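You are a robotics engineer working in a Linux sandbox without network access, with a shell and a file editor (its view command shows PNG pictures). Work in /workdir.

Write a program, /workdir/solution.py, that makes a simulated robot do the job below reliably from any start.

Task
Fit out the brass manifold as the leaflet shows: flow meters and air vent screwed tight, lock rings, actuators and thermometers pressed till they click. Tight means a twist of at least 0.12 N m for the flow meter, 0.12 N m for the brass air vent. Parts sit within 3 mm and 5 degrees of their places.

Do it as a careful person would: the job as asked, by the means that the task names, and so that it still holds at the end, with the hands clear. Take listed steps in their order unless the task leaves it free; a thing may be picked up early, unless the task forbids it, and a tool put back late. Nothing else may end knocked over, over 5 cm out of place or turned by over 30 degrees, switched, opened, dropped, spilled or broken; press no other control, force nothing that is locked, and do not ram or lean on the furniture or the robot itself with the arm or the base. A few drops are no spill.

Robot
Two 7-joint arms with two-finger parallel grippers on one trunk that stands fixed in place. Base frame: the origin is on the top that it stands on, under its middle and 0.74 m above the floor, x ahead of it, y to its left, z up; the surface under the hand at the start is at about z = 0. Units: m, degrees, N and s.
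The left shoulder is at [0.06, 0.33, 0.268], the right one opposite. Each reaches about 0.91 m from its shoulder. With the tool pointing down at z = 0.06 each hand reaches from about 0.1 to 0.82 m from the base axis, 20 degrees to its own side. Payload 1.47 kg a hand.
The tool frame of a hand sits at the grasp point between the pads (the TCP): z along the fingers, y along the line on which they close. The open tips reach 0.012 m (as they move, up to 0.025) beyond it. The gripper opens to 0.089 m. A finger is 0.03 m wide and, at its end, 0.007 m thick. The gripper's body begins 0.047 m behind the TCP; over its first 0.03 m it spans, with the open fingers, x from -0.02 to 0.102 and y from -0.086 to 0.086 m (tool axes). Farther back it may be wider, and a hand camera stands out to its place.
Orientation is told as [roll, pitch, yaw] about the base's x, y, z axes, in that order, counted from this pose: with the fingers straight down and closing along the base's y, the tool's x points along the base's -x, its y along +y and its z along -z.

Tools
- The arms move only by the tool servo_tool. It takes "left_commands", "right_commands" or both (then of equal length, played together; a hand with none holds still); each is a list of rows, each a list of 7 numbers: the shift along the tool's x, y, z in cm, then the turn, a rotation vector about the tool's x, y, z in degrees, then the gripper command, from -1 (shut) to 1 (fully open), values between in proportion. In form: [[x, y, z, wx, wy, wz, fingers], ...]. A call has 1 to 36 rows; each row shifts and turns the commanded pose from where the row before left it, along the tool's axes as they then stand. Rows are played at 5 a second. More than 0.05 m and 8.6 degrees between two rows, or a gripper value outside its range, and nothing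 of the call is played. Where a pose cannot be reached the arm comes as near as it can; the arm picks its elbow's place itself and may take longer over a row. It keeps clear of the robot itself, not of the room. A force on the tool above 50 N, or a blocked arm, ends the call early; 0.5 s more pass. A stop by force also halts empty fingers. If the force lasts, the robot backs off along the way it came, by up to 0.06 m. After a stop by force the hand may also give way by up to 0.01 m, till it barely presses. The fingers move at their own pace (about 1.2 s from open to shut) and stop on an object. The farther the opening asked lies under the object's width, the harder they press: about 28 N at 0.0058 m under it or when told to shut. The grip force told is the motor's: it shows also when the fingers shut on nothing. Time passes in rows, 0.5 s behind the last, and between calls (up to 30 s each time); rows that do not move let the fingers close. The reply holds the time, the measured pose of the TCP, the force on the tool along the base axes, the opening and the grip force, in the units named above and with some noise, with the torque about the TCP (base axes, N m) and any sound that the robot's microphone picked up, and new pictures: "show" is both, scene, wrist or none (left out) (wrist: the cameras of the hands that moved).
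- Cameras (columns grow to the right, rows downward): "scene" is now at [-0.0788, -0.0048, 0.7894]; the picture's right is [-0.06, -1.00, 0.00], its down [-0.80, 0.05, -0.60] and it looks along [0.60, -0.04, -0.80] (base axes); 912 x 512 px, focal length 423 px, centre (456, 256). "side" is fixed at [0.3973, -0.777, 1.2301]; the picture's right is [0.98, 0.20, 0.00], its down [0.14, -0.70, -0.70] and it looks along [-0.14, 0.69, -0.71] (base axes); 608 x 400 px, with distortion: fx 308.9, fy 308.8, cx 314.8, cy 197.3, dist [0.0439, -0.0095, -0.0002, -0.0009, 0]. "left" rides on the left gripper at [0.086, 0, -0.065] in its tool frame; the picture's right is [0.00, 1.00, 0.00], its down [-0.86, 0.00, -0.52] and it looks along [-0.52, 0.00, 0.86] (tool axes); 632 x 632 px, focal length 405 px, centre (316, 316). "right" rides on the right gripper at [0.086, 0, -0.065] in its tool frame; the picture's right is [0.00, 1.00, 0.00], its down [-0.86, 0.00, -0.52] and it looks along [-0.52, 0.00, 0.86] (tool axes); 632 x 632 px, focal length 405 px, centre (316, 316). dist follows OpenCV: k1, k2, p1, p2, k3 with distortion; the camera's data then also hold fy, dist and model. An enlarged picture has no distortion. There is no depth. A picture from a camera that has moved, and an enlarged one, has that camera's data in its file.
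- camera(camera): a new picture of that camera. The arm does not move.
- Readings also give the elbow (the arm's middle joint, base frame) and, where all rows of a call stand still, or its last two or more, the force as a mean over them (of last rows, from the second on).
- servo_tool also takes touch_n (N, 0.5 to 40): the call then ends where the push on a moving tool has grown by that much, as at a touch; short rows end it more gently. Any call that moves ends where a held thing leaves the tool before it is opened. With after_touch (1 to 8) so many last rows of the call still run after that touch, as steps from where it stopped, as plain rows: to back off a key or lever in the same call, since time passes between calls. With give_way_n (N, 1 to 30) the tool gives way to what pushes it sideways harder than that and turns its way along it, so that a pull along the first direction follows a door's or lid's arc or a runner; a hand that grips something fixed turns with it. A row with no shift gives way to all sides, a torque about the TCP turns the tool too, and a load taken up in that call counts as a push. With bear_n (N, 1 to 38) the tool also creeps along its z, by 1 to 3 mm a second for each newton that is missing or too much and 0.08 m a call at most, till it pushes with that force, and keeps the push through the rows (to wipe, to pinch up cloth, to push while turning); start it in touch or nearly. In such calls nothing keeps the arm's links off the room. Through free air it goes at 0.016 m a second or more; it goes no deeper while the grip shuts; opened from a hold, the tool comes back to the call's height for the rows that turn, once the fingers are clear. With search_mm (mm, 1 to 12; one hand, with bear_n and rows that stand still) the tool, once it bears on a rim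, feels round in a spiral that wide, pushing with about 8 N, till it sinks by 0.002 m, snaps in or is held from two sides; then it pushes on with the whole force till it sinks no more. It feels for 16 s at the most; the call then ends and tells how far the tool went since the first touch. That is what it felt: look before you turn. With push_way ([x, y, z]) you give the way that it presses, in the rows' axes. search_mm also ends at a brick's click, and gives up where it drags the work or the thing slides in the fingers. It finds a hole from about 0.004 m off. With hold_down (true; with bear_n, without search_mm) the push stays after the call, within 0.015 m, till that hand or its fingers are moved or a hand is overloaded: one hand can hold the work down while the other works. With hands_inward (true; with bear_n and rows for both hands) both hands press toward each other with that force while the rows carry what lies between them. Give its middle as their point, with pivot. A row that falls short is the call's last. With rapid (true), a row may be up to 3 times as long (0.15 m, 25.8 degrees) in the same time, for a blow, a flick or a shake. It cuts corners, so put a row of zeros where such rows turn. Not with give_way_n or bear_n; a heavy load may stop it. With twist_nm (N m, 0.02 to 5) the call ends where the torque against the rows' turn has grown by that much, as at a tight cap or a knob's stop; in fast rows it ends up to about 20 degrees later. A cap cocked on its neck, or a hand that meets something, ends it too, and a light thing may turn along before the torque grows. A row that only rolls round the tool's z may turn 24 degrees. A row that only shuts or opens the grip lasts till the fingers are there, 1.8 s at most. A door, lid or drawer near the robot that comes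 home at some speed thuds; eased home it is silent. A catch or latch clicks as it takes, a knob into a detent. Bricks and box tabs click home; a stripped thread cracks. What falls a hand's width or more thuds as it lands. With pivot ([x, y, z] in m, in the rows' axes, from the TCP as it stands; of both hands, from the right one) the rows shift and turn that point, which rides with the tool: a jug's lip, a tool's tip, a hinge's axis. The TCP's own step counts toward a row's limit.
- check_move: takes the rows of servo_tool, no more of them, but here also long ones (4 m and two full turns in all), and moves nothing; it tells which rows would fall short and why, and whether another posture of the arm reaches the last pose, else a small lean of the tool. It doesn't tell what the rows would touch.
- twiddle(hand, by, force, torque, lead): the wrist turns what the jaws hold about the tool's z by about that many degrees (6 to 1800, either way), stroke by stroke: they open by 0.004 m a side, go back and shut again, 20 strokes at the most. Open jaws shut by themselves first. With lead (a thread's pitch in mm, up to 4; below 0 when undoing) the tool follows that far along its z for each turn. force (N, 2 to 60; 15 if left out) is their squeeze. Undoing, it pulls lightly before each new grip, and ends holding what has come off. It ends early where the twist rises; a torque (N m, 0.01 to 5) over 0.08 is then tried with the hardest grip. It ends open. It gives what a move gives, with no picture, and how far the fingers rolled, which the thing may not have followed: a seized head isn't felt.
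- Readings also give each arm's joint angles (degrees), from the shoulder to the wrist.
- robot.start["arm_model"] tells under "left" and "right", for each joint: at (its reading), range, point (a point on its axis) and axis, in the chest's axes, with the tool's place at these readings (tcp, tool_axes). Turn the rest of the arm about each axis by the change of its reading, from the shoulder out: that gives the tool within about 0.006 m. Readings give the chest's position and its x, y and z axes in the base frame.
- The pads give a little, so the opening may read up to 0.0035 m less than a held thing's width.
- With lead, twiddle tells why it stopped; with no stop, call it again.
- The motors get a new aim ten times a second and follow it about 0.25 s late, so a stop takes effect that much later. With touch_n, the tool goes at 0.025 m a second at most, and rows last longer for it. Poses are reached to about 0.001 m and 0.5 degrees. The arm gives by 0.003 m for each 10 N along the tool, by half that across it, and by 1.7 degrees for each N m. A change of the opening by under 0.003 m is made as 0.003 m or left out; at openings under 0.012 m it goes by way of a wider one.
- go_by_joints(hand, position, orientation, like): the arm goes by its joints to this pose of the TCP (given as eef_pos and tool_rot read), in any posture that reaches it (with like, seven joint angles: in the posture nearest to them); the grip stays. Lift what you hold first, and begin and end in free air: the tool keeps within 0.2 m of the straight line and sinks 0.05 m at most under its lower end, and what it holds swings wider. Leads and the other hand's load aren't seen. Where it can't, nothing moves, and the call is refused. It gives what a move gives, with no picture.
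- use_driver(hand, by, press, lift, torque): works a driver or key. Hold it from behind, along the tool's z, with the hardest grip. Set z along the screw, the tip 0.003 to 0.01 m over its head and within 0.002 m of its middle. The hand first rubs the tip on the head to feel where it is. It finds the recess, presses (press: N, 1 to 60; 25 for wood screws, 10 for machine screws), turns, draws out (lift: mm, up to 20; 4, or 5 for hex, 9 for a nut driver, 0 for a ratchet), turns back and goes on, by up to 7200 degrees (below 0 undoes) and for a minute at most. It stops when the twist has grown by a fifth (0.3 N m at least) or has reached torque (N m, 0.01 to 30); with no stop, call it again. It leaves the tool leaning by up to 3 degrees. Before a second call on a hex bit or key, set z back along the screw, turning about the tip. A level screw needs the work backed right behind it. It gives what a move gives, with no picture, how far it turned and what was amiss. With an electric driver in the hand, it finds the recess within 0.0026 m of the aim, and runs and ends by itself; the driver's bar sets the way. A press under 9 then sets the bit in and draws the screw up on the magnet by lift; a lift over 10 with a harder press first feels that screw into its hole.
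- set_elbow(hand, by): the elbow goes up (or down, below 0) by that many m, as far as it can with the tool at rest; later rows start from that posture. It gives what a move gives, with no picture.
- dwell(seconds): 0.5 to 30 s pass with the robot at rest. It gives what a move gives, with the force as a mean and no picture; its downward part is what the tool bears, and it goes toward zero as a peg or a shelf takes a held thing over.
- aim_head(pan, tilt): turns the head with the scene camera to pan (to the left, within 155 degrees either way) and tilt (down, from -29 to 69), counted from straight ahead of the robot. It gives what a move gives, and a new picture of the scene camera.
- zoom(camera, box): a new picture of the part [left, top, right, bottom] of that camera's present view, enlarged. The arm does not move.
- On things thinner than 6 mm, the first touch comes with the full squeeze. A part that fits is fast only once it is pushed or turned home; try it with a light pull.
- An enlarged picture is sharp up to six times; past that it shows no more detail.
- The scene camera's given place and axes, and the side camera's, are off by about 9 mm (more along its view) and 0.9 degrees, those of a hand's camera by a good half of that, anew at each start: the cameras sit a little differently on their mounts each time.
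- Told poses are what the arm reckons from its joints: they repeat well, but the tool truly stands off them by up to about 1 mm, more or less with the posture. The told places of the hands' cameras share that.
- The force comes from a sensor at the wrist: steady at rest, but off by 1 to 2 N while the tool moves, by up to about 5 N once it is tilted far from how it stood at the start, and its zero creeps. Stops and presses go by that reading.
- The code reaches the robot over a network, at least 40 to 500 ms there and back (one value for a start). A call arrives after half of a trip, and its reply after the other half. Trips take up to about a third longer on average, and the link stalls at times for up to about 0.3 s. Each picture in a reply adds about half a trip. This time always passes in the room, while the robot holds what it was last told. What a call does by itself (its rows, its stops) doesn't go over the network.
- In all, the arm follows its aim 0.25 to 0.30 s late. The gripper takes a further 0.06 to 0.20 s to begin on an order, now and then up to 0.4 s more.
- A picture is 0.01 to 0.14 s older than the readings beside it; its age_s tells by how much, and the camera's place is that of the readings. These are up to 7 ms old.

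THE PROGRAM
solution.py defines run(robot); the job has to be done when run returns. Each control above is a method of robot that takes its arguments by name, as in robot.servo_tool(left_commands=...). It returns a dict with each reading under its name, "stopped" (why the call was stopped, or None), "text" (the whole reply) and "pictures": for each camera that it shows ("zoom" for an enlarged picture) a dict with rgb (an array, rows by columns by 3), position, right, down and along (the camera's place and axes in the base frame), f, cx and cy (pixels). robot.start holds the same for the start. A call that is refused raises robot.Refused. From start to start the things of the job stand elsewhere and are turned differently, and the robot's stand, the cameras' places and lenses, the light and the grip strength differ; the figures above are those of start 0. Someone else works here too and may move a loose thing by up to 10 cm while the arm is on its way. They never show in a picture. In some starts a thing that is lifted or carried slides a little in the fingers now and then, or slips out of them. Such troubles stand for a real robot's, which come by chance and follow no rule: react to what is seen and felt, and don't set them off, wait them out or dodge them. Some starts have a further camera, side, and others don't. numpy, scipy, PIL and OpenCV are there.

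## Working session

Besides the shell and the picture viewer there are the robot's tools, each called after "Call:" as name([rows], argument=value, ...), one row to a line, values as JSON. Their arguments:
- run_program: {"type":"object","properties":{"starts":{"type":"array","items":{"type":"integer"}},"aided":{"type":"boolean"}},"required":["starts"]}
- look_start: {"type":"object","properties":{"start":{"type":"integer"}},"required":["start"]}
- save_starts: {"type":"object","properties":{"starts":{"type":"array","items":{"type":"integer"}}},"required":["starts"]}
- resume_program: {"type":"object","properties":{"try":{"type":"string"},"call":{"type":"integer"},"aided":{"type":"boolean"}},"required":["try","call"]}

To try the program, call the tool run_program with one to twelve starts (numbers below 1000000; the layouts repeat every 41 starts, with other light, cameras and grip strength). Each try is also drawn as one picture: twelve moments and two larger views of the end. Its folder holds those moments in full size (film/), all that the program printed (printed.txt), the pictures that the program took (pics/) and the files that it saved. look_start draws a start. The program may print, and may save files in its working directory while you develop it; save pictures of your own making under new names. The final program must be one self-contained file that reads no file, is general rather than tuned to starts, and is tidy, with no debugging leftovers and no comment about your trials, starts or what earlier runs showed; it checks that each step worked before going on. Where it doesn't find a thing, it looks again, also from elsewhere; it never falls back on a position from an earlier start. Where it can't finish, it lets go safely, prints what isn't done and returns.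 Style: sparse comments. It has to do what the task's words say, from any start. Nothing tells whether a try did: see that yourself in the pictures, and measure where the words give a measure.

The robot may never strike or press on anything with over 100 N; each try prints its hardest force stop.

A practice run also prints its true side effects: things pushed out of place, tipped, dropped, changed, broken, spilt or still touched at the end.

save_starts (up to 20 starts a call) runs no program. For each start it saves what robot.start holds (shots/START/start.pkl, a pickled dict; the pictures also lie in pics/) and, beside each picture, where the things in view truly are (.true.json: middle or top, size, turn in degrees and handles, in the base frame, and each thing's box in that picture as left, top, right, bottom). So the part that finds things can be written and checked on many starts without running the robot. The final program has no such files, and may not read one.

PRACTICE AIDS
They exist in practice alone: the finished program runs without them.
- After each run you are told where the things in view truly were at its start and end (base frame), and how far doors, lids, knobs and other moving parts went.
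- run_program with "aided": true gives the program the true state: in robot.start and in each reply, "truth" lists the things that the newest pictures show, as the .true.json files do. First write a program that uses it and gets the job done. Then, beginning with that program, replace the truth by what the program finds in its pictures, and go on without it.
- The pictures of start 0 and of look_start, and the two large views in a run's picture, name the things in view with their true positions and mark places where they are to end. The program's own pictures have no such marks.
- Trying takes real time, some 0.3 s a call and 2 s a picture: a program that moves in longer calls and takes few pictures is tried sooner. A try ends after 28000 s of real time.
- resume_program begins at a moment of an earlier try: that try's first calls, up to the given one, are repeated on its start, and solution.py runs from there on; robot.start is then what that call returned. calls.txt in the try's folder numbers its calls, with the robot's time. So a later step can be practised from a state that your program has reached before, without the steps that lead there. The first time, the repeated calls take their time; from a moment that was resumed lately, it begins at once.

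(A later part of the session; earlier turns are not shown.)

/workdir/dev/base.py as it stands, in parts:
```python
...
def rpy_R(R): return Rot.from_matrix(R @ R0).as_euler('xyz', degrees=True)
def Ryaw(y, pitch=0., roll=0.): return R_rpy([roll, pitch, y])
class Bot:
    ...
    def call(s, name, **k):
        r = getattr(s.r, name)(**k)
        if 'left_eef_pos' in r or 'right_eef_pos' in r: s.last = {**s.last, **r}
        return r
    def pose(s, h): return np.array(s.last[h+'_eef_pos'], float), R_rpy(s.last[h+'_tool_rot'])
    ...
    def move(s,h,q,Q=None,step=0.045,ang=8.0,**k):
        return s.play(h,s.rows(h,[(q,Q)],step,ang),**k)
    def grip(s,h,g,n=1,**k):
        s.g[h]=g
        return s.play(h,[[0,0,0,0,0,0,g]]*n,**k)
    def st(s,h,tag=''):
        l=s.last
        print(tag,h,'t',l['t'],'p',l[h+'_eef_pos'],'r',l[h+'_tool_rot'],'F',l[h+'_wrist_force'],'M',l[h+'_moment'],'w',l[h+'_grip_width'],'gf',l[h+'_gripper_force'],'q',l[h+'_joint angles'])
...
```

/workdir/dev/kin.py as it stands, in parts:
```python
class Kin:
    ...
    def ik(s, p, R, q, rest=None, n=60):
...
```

```bash
cd /workdir; cat runs/008*/printed.txt | sed 's/ q \[.*//' | cut -c1-420
```

```text
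meter gripped right t 23.4 p [0.5, -0.2303, 0.0547] r [0.0, -0.1, -179.9] F [-0.3, -0.3, 0.2] M [0.02, -0.05, 0.0] w 0.0256 gf 28.0
lift right t 25.4 p [0.5001, -0.2291, 0.0951] r [0.0, -0.1, -179.9] F [0.2, 0.1, -0.3] M [-0.01, 0.01, 0.0] w 0.0256 gf 28.2
    >> ["right joints allow a turn about the tool's z of: [160.0, -190.0]"] {'stopped': None, "right joints allow a turn about the tool's z of": [160.0, -190.0]}
over right t 34.7 p [0.415, -0.0005, 0.146] r [-0.2, 0.0, -90.1] F [-0.1, 0.1, -0.7] M [-0.02, -0.02, 0.0] w 0.0256 gf 28.4
STOPPED stopped in row 11 (right hand): the force on the tool changed by as much as was asked; the commanded pose now lies on the row's line, as far along as the tool got
creep right t 40.1 p [0.4147, -0.0005, 0.1372] r [-0.1, 0.2, -90.0] F [-0.3, -0.4, -0.3] M [0.07, -0.05, 0.0] w 0.0256 gf 27.7
    >> ["right joints allow a turn about the tool's z of: [220.0, -130.0]", "stopped in row 11 (right hand): the force on the tool changed by as much as was asked; the commanded pose now lies on the row's line, as far along as the tool got"] {'stopped': "stopped in row 11 (right hand): the force on the tool changed by as much as was asked; the commanded pose now lies on the row's line, as far along as the tool got", 
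    truth [('flow meter', [0.56, -0.23, 0.05], 90.0, 0), ('flow meter', [0.415, 0.0, 0.132], 179.0, 0), ('flow meter', [0.44, -0.23, 0.05], 90.0, 0), ('red thermometer', [0.54, 0.315, 0.036], 90.0, 0), ('blue thermometer', [0.46, 0.315, 0.036], 90.0, 0)]
twiddle right t 62.9 p [0.4147, -0.0009, 0.1339] r [0.1, 0.0, 90.1] F [-0.4, 0.2, -0.1] M [-0.02, -0.06, 0.01] w 0.0384 gf 0.0
    >> ['fingers rolled: 360.0', 'strokes: 3'] {'stopped': None, 'fingers rolled': 360.0, 'strokes': 3}
    truth [('flow meter', [0.56, -0.23, 0.05], 90.0, 0), ('flow meter', [0.415, 0.0, 0.129], 179.0, 0), ('flow meter', [0.44, -0.23, 0.05], 90.0, 0), ('red thermometer', [0.54, 0.315, 0.036], 90.0, 0), ('blue thermometer', [0.46, 0.315, 0.036], 90.0, 0)]
twiddle right t 132.3 p [0.4147, -0.0005, 0.1298] r [0.5, 0.8, -108.6] F [-0.2, -0.4, 0.2] M [0.06, -0.03, 0.01] w 0.0384 gf 0.0
    >> ['fingers rolled: 768.0', 'strokes: 7', 'stopped: the twist at the wrist rose to the torque asked for'] {'stopped': 'the twist at the wrist rose to the torque asked for', 'fingers rolled': 768.0, 'strokes': 7}
    truth [('flow meter', [0.56, -0.23, 0.05], 90.0, 0), ('flow meter', [0.415, 0.0, 0.125], 108.0, 0), ('flow meter', [0.44, -0.23, 0.05], 90.0, 0), ('red thermometer', [0.54, 0.315, 0.036], 90.0, 0), ('blue thermometer', [0.46, 0.315, 0.036], 90.0, 0)]
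twiddle right t 145.7 p [0.4145, -0.0008, 0.1297] r [0.4, 0.7, -113.3] F [0.1, -0.1, 0.6] M [0.01, 0.01, 0.0] w 0.0384 gf 0.2
    >> ['fingers rolled: 1.0', 'strokes: 2', 'stopped: the twist at the wrist rose to the torque asked for'] {'stopped': 'the twist at the wrist rose to the torque asked for', 'fingers rolled': 1.0, 'strokes': 2}
    truth [('flow meter', [0.56, -0.23, 0.05], 90.0, 0), ('flow meter', [0.415, 0.0, 0.125], 106.0, 0), ('flow meter', [0.44, -0.23, 0.05], 90.0, 0), ('red thermometer', [0.54, 0.315, 0.036], 90.0, 0), ('blue thermometer', [0.46, 0.315, 0.036], 90.0, 0)]
ring gripped right t 163.1 p [0.4846, -0.305, 0.0383] r [0.1, 0.0, 180.0] F [-0.2, -0.2, 0.3] M [0.05, -0.04, 0.01] w 0.0268 gf 27.9
lift right t 165.2 p [0.4854, -0.3053, 0.079] r [-0.4, -0.2, 180.0] F [-0.3, -0.1, 0.0] M [0.02, -0.04, 0.0] w 0.0268 gf 27.8
    >> ["right joints allow a turn about the tool's z of: [170.0, -180.0]"] {'stopped': None, "right joints allow a turn about the tool's z of": [170.0, -180.0]}
over right t 174.1 p [0.4142, -0.0005, 0.1896] r [0.3, -0.1, -90.3] F [-0.5, -0.4, 0.6] M [0.06, -0.07, 0.01] w 0.0268 gf 28.0
STOPPED stopped in row 26 (right hand): the force on the tool changed by as much as was asked; the commanded pose now lies on the row's line, as far along as the tool got
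creep right t 182.4 p [0.4148, -0.0007, 0.1449] r [0.3, -0.1, -90.3] F [-0.9, -0.9, 1.0] M [0.05, -0.05, 0.01] w 0.0268 gf 28.0
    >> ["right joints allow a turn about the tool's z of: [220.0, -130.0]", "stopped in row 26 (right hand): the force on the tool changed by as much as was asked; the commanded pose now lies on the row's line, as far along as the tool got"] {'stopped': "stopped in row 26 (right hand): the force on the tool changed by as much as was asked; the commanded pose now lies on the row's line, as far along as the tool got", 
    truth [('red lock ring', [0.55, -0.305, 0.019], 90.0, 0), ('red lock ring', [0.415, 0.0, 0.126], 180.0, 0), ('red lock ring', [0.42, -0.305, 0.019], 90.0, 0)]
creep right t 184.5 p [0.4149, -0.0006, 0.1449] r [0.3, -0.1, -90.3] F [-1.9, -1.9, 4.3] M [0.03, -0.01, 0.01] w 0.0268 gf 28.2
    >> ["right joints allow a turn about the tool's z of: [220.0, -130.0]"] {'stopped': None, "right joints allow a turn about the tool's z of": [220.0, -130.0]}
creep right t 185.9 p [0.415, -0.0005, 0.1448] r [0.3, -0.1, -90.3] F [-3.6, -3.3, 8.1] M [0.0, 0.03, 0.01] w 0.0268 gf 27.6
    >> ["right joints allow a turn about the tool's z of: [220.0, -130.0]"] {'stopped': None, "right joints allow a turn about the tool's z of": [220.0, -130.0]}
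creep right t 187.3 p [0.4152, -0.0004, 0.1447] r [0.3, -0.1, -90.3] F [-5.1, -4.8, 12.0] M [-0.05, 0.07, 0.01] w 0.0268 gf 28.1
    >> ["right joints allow a turn about the tool's z of: [220.0, -130.0]"] {'stopped': None, "right joints allow a turn about the tool's z of": [220.0, -130.0]}
creep right t 188.8 p [0.4153, -0.0003, 0.1447] r [0.4, -0.1, -90.3] F [-6.9, -6.4, 16.0] M [-0.08, 0.11, 0.01] w 0.0268 gf 27.9
    >> ["right joints allow a turn about the tool's z of: [220.0, -130.0]"] {'stopped': None, "right joints allow a turn about the tool's z of": [220.0, -130.0]}
creep right t 190.1 p [0.4153, -0.0002, 0.1446] r [0.4, -0.2, -90.3] F [-8.5, -7.9, 19.9] M [-0.13, 0.15, 0.01] w 0.0268 gf 28.0
    >> ["right joints allow a turn about the tool's z of: [220.0, -170.0]"] {'stopped': None, "right joints allow a turn about the tool's z of": [220.0, -170.0]}
creep right t 191.5 p [0.415, -0.0007, 0.1433] r [0.3, -0.1, -90.3] F [-9.3, -8.2, 22.0] M [-0.13, 0.17, 0.0] w 0.0268 gf 28.2
    >> ["right joints allow a turn about the tool's z of: [220.0, -170.0]", 'heard: snap'] {'stopped': None, "right joints allow a turn about the tool's z of": [220.0, -170.0], 'heard': 'snap'}
    truth [('red lock ring', [0.55, -0.305, 0.019], 90.0, 0), ('red lock ring', [0.415, 0.0, 0.124], 180.0, 0), ('red lock ring', [0.42, -0.305, 0.019], 90.0, 0)]
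vent gripped right t 210.1 p [0.3805, -0.2306, 0.0643] r [0.3, 0.2, 180.0] F [-0.1, -0.2, 0.5] M [0.04, -0.03, 0.01] w 0.0376 gf 28.0
lift right t 212.0 p [0.3794, -0.2296, 0.104] r [-0.2, 0.1, 180.0] F [-0.2, -0.2, -1.4] M [0.02, -0.04, 0.0] w 0.0376 gf 28.4
    >> ["right joints allow a turn about the tool's z of: [200.0, -200.0]"] {'stopped': None, "right joints allow a turn about the tool's z of": [200.0, -200.0]}
over right t 221.2 p [0.4154, 0.1143, 0.1553] r [0.0, 0.1, -90.2] F [-0.2, -0.4, -1.0] M [0.07, -0.04, 0.0] w 0.0376 gf 27.9
STOPPED stopped in row 12 (right hand): the force on the tool changed by as much as was asked; the commanded pose now lies on the row's line, as far along as the tool got
creep right t 226.7 p [0.4148, 0.116, 0.1451] r [-0.1, 0.2, -90.1] F [-0.2, 2.6, -2.2] M [0.05, -0.03, 0.01] w 0.0368 gf 27.9
    >> ["right joints allow a turn about the tool's z of: [220.0, -170.0]", "stopped in row 12 (right hand): the force on the tool changed by as much as was asked; the commanded pose now lies on the row's line, as far along as the tool got"] {'stopped': "stopped in row 12 (right hand): the force on the tool changed by as much as was asked; the commanded pose now lies on the row's line, as far along as the tool got", 
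    truth [('brass air vent', [0.415, 0.116, 0.127], -180.0, 0)]
twiddle right t 301.2 p [0.4146, 0.1153, 0.1415] r [0.6, -0.6, 147.2] F [-0.7, -0.2, 0.0] M [0.03, -0.1, 0.0] w 0.0552 gf 0.0
    >> ['fingers rolled: 1050.0', 'strokes: 8', 'stopped: the twist at the wrist rose to the torque asked for'] {'stopped': 'the twist at the wrist rose to the torque asked for', 'fingers rolled': 1050.0, 'strokes': 8}
    truth [('brass air vent', [0.415, 0.116, 0.122], -173.0, 0)]
twiddle right t 314.8 p [0.4144, 0.1155, 0.1416] r [0.6, -0.6, 143.4] F [-0.5, -0.6, 0.0] M [0.09, -0.08, 0.0] w 0.0552 gf 0.1
    >> ['fingers rolled: 1.0', 'strokes: 2', 'stopped: the twist at the wrist rose to the torque asked for'] {'stopped': 'the twist at the wrist rose to the torque asked for', 'fingers rolled': 1.0, 'strokes': 2}
    truth [('brass air vent', [0.415, 0.116, 0.122], -176.0, 0)]
act gripped left t 332.1 p [0.4751, 0.2254, 0.0569] r [-0.2, 0.0, -179.8] F [0.3, 0.6, 0.6] M [-0.1, 0.04, 0.03] w 0.0428 gf 27.1
lift left t 334.2 p [0.4748, 0.2251, 0.0979] r [0.0, -0.4, 179.7] F [0.5, 0.5, -1.1] M [-0.08, 0.07, 0.03] w 0.0428 gf 27.1
    >> ["left joints allow a turn about the tool's z of: [190.0, -160.0]"] {'stopped': None, "left joints allow a turn about the tool's z of": [190.0, -160.0]}
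over left t 343.7 p [0.5243, -0.0001, 0.1589] r [0.0, 0.0, 90.0] F [0.2, 0.3, -0.6] M [-0.05, 0.02, 0.02] w 0.0428 gf 27.2
STOPPED stopped in row 19 (left hand): the force on the tool changed by as much as was asked; the commanded pose now lies on the row's line, as far along as the tool got
creep left t 350.6 p [0.5251, -0.0, 0.1412] r [0.0, 0.0, 90.0] F [0.2, 0.4, 0.3] M [-0.09, -0.01, 0.03] w 0.0428 gf 27.0
    >> ["left joints allow a turn about the tool's z of: [150.0, -240.0]", "stopped in row 19 (left hand): the force on the tool changed by as much as was asked; the commanded pose now lies on the row's line, as far along as the tool got"] {'stopped': "stopped in row 19 (left hand): the force on the tool changed by as much as was asked; the commanded pose now lies on the row's line, as far along as the tool got", "le
    truth [('white actuator', [0.395, 0.225, 0.039], 90.0, 0), ('white actuator', [0.555, 0.225, 0.039], 90.0, 0), ('white actuator', [0.525, 0.0, 0.123], 0.0, 0)]
creep left t 352.6 p [0.5253, -0.0004, 0.1412] r [-0.1, 0.0, 90.0] F [0.0, 1.1, 3.6] M [-0.07, 0.08, 0.03] w 0.0428 gf 27.0
    >> ["left joints allow a turn about the tool's z of: [150.0, -240.0]"] {'stopped': None, "left joints allow a turn about the tool's z of": [150.0, -240.0]}
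creep left t 354.1 p [0.5253, -0.0005, 0.1411] r [-0.3, 0.0, 90.0] F [0.7, 1.0, 5.8] M [-0.01, 0.07, 0.03] w 0.0428 gf 26.9
    >> ["left joints allow a turn about the tool's z of: [150.0, -240.0]"] {'stopped': None, "left joints allow a turn about the tool's z of": [150.0, -240.0]}
creep left t 355.5 p [0.5253, -0.0003, 0.1412] r [-0.3, 0.0, 90.0] F [-0.5, 2.2, 9.3] M [0.01, 0.14, 0.03] w 0.0428 gf 27.0
    >> ["left joints allow a turn about the tool's z of: [150.0, -240.0]"] {'stopped': None, "left joints allow a turn about the tool's z of": [150.0, -240.0]}
creep left t 357.0 p [0.5254, -0.0003, 0.1412] r [-0.3, 0.0, 90.0] F [-1.9, 3.3, 12.4] M [0.06, 0.22, 0.03] w 0.0428 gf 27.2
    >> ["left joints allow a turn about the tool's z of: [150.0, -240.0]"] {'stopped': None, "left joints allow a turn about the tool's z of": [150.0, -240.0]}
creep left t 358.3 p [0.5256, -0.0004, 0.1411] r [-0.3, 0.0, 90.0] F [-3.8, 4.8, 16.1] M [0.08, 0.28, 0.03] w 0.0428 gf 27.0
    >> ["left joints allow a turn about the tool's z of: [150.0, -240.0]"] {'stopped': None, "left joints allow a turn about the tool's z of": [150.0, -240.0]}
creep left t 359.7 p [0.5257, -0.0004, 0.1411] r [-0.2, 0.0, 90.0] F [-4.5, 5.2, 17.7] M [0.11, 0.28, 0.03] w 0.0428 gf 26.6
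    >> ["left joints allow a turn about the tool's z of: [150.0, -240.0]"] {'stopped': None, "left joints allow a turn about the tool's z of": [150.0, -240.0]}
    truth [('white actuator', [0.395, 0.225, 0.039], 90.0, 0), ('white actuator', [0.555, 0.225, 0.039], 90.0, 0), ('white actuator', [0.526, -0.001, 0.123], 0.0, 0)]
therm gripped left t 376.0 p [0.5392, 0.3144, 0.0629] r [0.1, -0.2, 180.0] F [0.6, 0.5, 0.9] M [-0.09, 0.09, 0.02] w 0.0408 gf 28.0
lift left t 378.1 p [0.5397, 0.3155, 0.1043] r [0.1, 0.0, 180.0] F [0.4, 0.6, -0.1] M [-0.11, 0.07, 0.02] w 0.0408 gf 27.9
    >> ["left joints allow a turn about the tool's z of: [180.0, -180.0]"] {'stopped': None, "left joints allow a turn about the tool's z of": [180.0, -180.0]}
over left t 387.4 p [0.4145, -0.1152, 0.1569] r [-0.3, -0.2, 90.0] F [0.6, 0.6, 0.1] M [-0.11, 0.1, 0.02] w 0.0408 gf 27.9
STOPPED stopped in row 13 (left hand): the force on the tool changed by as much as was asked; the commanded pose now lies on the row's line, as far along as the tool got
creep left t 393.1 p [0.4153, -0.1152, 0.147] r [-0.3, -0.2, 90.0] F [0.8, 0.9, 0.3] M [-0.15, 0.04, 0.01] w 0.0408 gf 27.8
    >> ["left joints allow a turn about the tool's z of: [170.0, -220.0]", "stopped in row 13 (left hand): the force on the tool changed by as much as was asked; the commanded pose now lies on the row's line, as far along as the tool got"] {'stopped': "stopped in row 13 (left hand): the force on the tool changed by as much as was asked; the commanded pose now lies on the row's line, as far along as the tool got", "le
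    truth [('red thermometer', [0.415, -0.117, 0.12], 0.0, 0), ('blue thermometer', [0.46, 0.315, 0.036], 90.0, 0)]
creep left t 395.3 p [0.4153, -0.1152, 0.147] r [-0.3, -0.3, 90.0] F [-0.7, 2.3, 3.7] M [-0.06, 0.08, 0.01] w 0.0408 gf 27.4
    >> ["left joints allow a turn about the tool's z of: [170.0, -220.0]"] {'stopped': None, "left joints allow a turn about the tool's z of": [170.0, -220.0]}
creep left t 396.7 p [0.4154, -0.1154, 0.1465] r [-0.3, -0.3, 90.0] F [-1.4, 3.5, 6.3] M [-0.02, 0.13, 0.01] w 0.0408 gf 27.5
    >> ["left joints allow a turn about the tool's z of: [170.0, -220.0]"] {'stopped': None, "left joints allow a turn about the tool's z of": [170.0, -220.0]}
creep left t 398.0 p [0.4153, -0.1152, 0.1463] r [-0.4, -0.1, 90.0] F [-1.2, 2.8, 7.9] M [-0.04, 0.11, 0.02] w 0.0408 gf 28.4
    >> ["left joints allow a turn about the tool's z of: [170.0, -220.0]"] {'stopped': None, "left joints allow a turn about the tool's z of": [170.0, -220.0]}
creep left t 399.4 p [0.4154, -0.1153, 0.1454] r [-0.4, -0.2, 90.0] F [-1.8, 4.1, 10.0] M [-0.08, 0.14, 0.01] w 0.0408 gf 27.9
    >> ["left joints allow a turn about the tool's z of: [170.0, -220.0]"] {'stopped': None, "left joints allow a turn about the tool's z of": [170.0, -220.0]}
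creep left t 400.8 p [0.4153, -0.1154, 0.1411] r [-0.4, -0.1, 90.0] F [-0.1, 1.4, 6.0] M [-0.04, 0.1, 0.02] w 0.0408 gf 27.9
    >> ["left joints allow a turn about the tool's z of: [170.0, -220.0]"] {'stopped': None, "left joints allow a turn about the tool's z of": [170.0, -220.0]}
creep left t 402.2 p [0.4155, -0.1153, 0.1404] r [-0.4, -0.1, 90.0] F [-0.5, 2.5, 7.9] M [-0.06, 0.16, 0.03] w 0.0408 gf 27.2
    >> ["left joints allow a turn about the tool's z of: [170.0, -220.0]"] {'stopped': None, "left joints allow a turn about the tool's z of": [170.0, -220.0]}
    truth [('red thermometer', [0.415, -0.117, 0.113], 0.0, 1), ('blue thermometer', [0.46, 0.315, 0.036], 90.0, 0)]
```

```bash
cd /workdir; cat > dev/e4.py <<'EOF'
def G(w): return float(np.clip(2*w/0.089-1,-1,1))
def tip(w): return 0.012+0.055*(np.sqrt(1-(0.645-(0.089-w)/0.11)**2)-0.7643)
def run(robot):
    t0=time.time()
    b=Bot(robot)
    K={h:Kin(robot.start,h) for h in ('left','right')}
    def goj(h,p,R):
        q,e=K[h].ik(np.array(p),R,np.radians([0,10,0,90,0,80,0]),rest=0)
        r=b.call('go_by_joints',hand=h,position=list(map(float,p)),orientation=list(map(float,rpy_R(R))),like=list(map(float,np.degrees(q))))
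    b.move('left',[0.42,0.3,0.38]); b.move('right',[0.42,-0.3,0.38])
    goj('left',[0.45,0.4,0.33],Ryaw(180)); goj('right',[0.45,-0.4,0.33],Ryaw(180))
    b.call('camera',camera='scene')
    T0=list(robot.start['truth'])
    def near(n,p):
        c=[t for t in b.last['truth'] if t['name']==n]
        return min(c,key=lambda t:np.linalg.norm(np.array(t['centre'])-p)) if c else None
    S={'flow meter':(0.026,0.030),'red lock ring':(0.027,0.014),'brass air vent':(0.038,0.040),'white actuator':(0.043,0.034),'red thermometer':(0.041,0.04),'blue thermometer':(0.041,0.04)}
    for n,(w,zt) in S.items():
        for t in [t for t in T0 if t['name']==n]:
            c=np.array(t['centre']); h='left' if c[1]>0 else 'right'; R=Ryaw(180); z=zt+tip(w)
            b.g[h]=G(w+0.014)
            b.move(h,[c[0],c[1],z+0.08],R,show='none')
            t1=near(n,c)
            if t1 is None: print(n,'not in truth'); t1=t
            if np.linalg.norm(np.array(t1['centre'])-c)>0.002:
                print('MOVED',n,c,t1,b.last['t']); c=np.array(t1['centre'])
                if t1['tilt']>10: continue
                b.move(h,[c[0],c[1],z+0.08],R)
            b.move(h,[c[0],c[1],z],R,step=0.03); b.grip(h,-1)
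            def rel():
                p=b.pose(h)[0]; u=near(n,p)
                return '-' if u is None else f"{((np.array(u['centre'])-p)*1000).round(0)} {u['tilt']} w{b.last[h+'_grip_width']}"
            s=[rel()]
            r=b.move(h,[c[0],c[1],z+0.14],R,step=0.02); s.append(rel())
            if not r['stopped']:
                r=b.move(h,[c[0],c[1]*0.5,z+0.14],R,step=0.03); s.append(rel())
            if not r['stopped']:
                r=b.move(h,[c[0],c[1],z+0.14],R,step=0.03); s.append(rel())
            if not r['stopped']:
                r=b.move(h,[c[0],c[1],z+0.003],R,step=0.03); s.append(rel())
            if r['stopped']:
                b.st(h,'lost'); b.call('dwell',seconds=1); b.call('camera',camera='scene'); print('   ',near(n,c),r.get('heard'))
            print(b.last['t'],n,' | '.join(s))
            b.grip(h,G(w+0.014)); b.move(h,[c[0],c[1],z+0.08],R)
    print('real',time.time()-t0)
EOF
cat dev/base.py dev/kin.py dev/e4.py > solution.py
```

```text
(no output)
```

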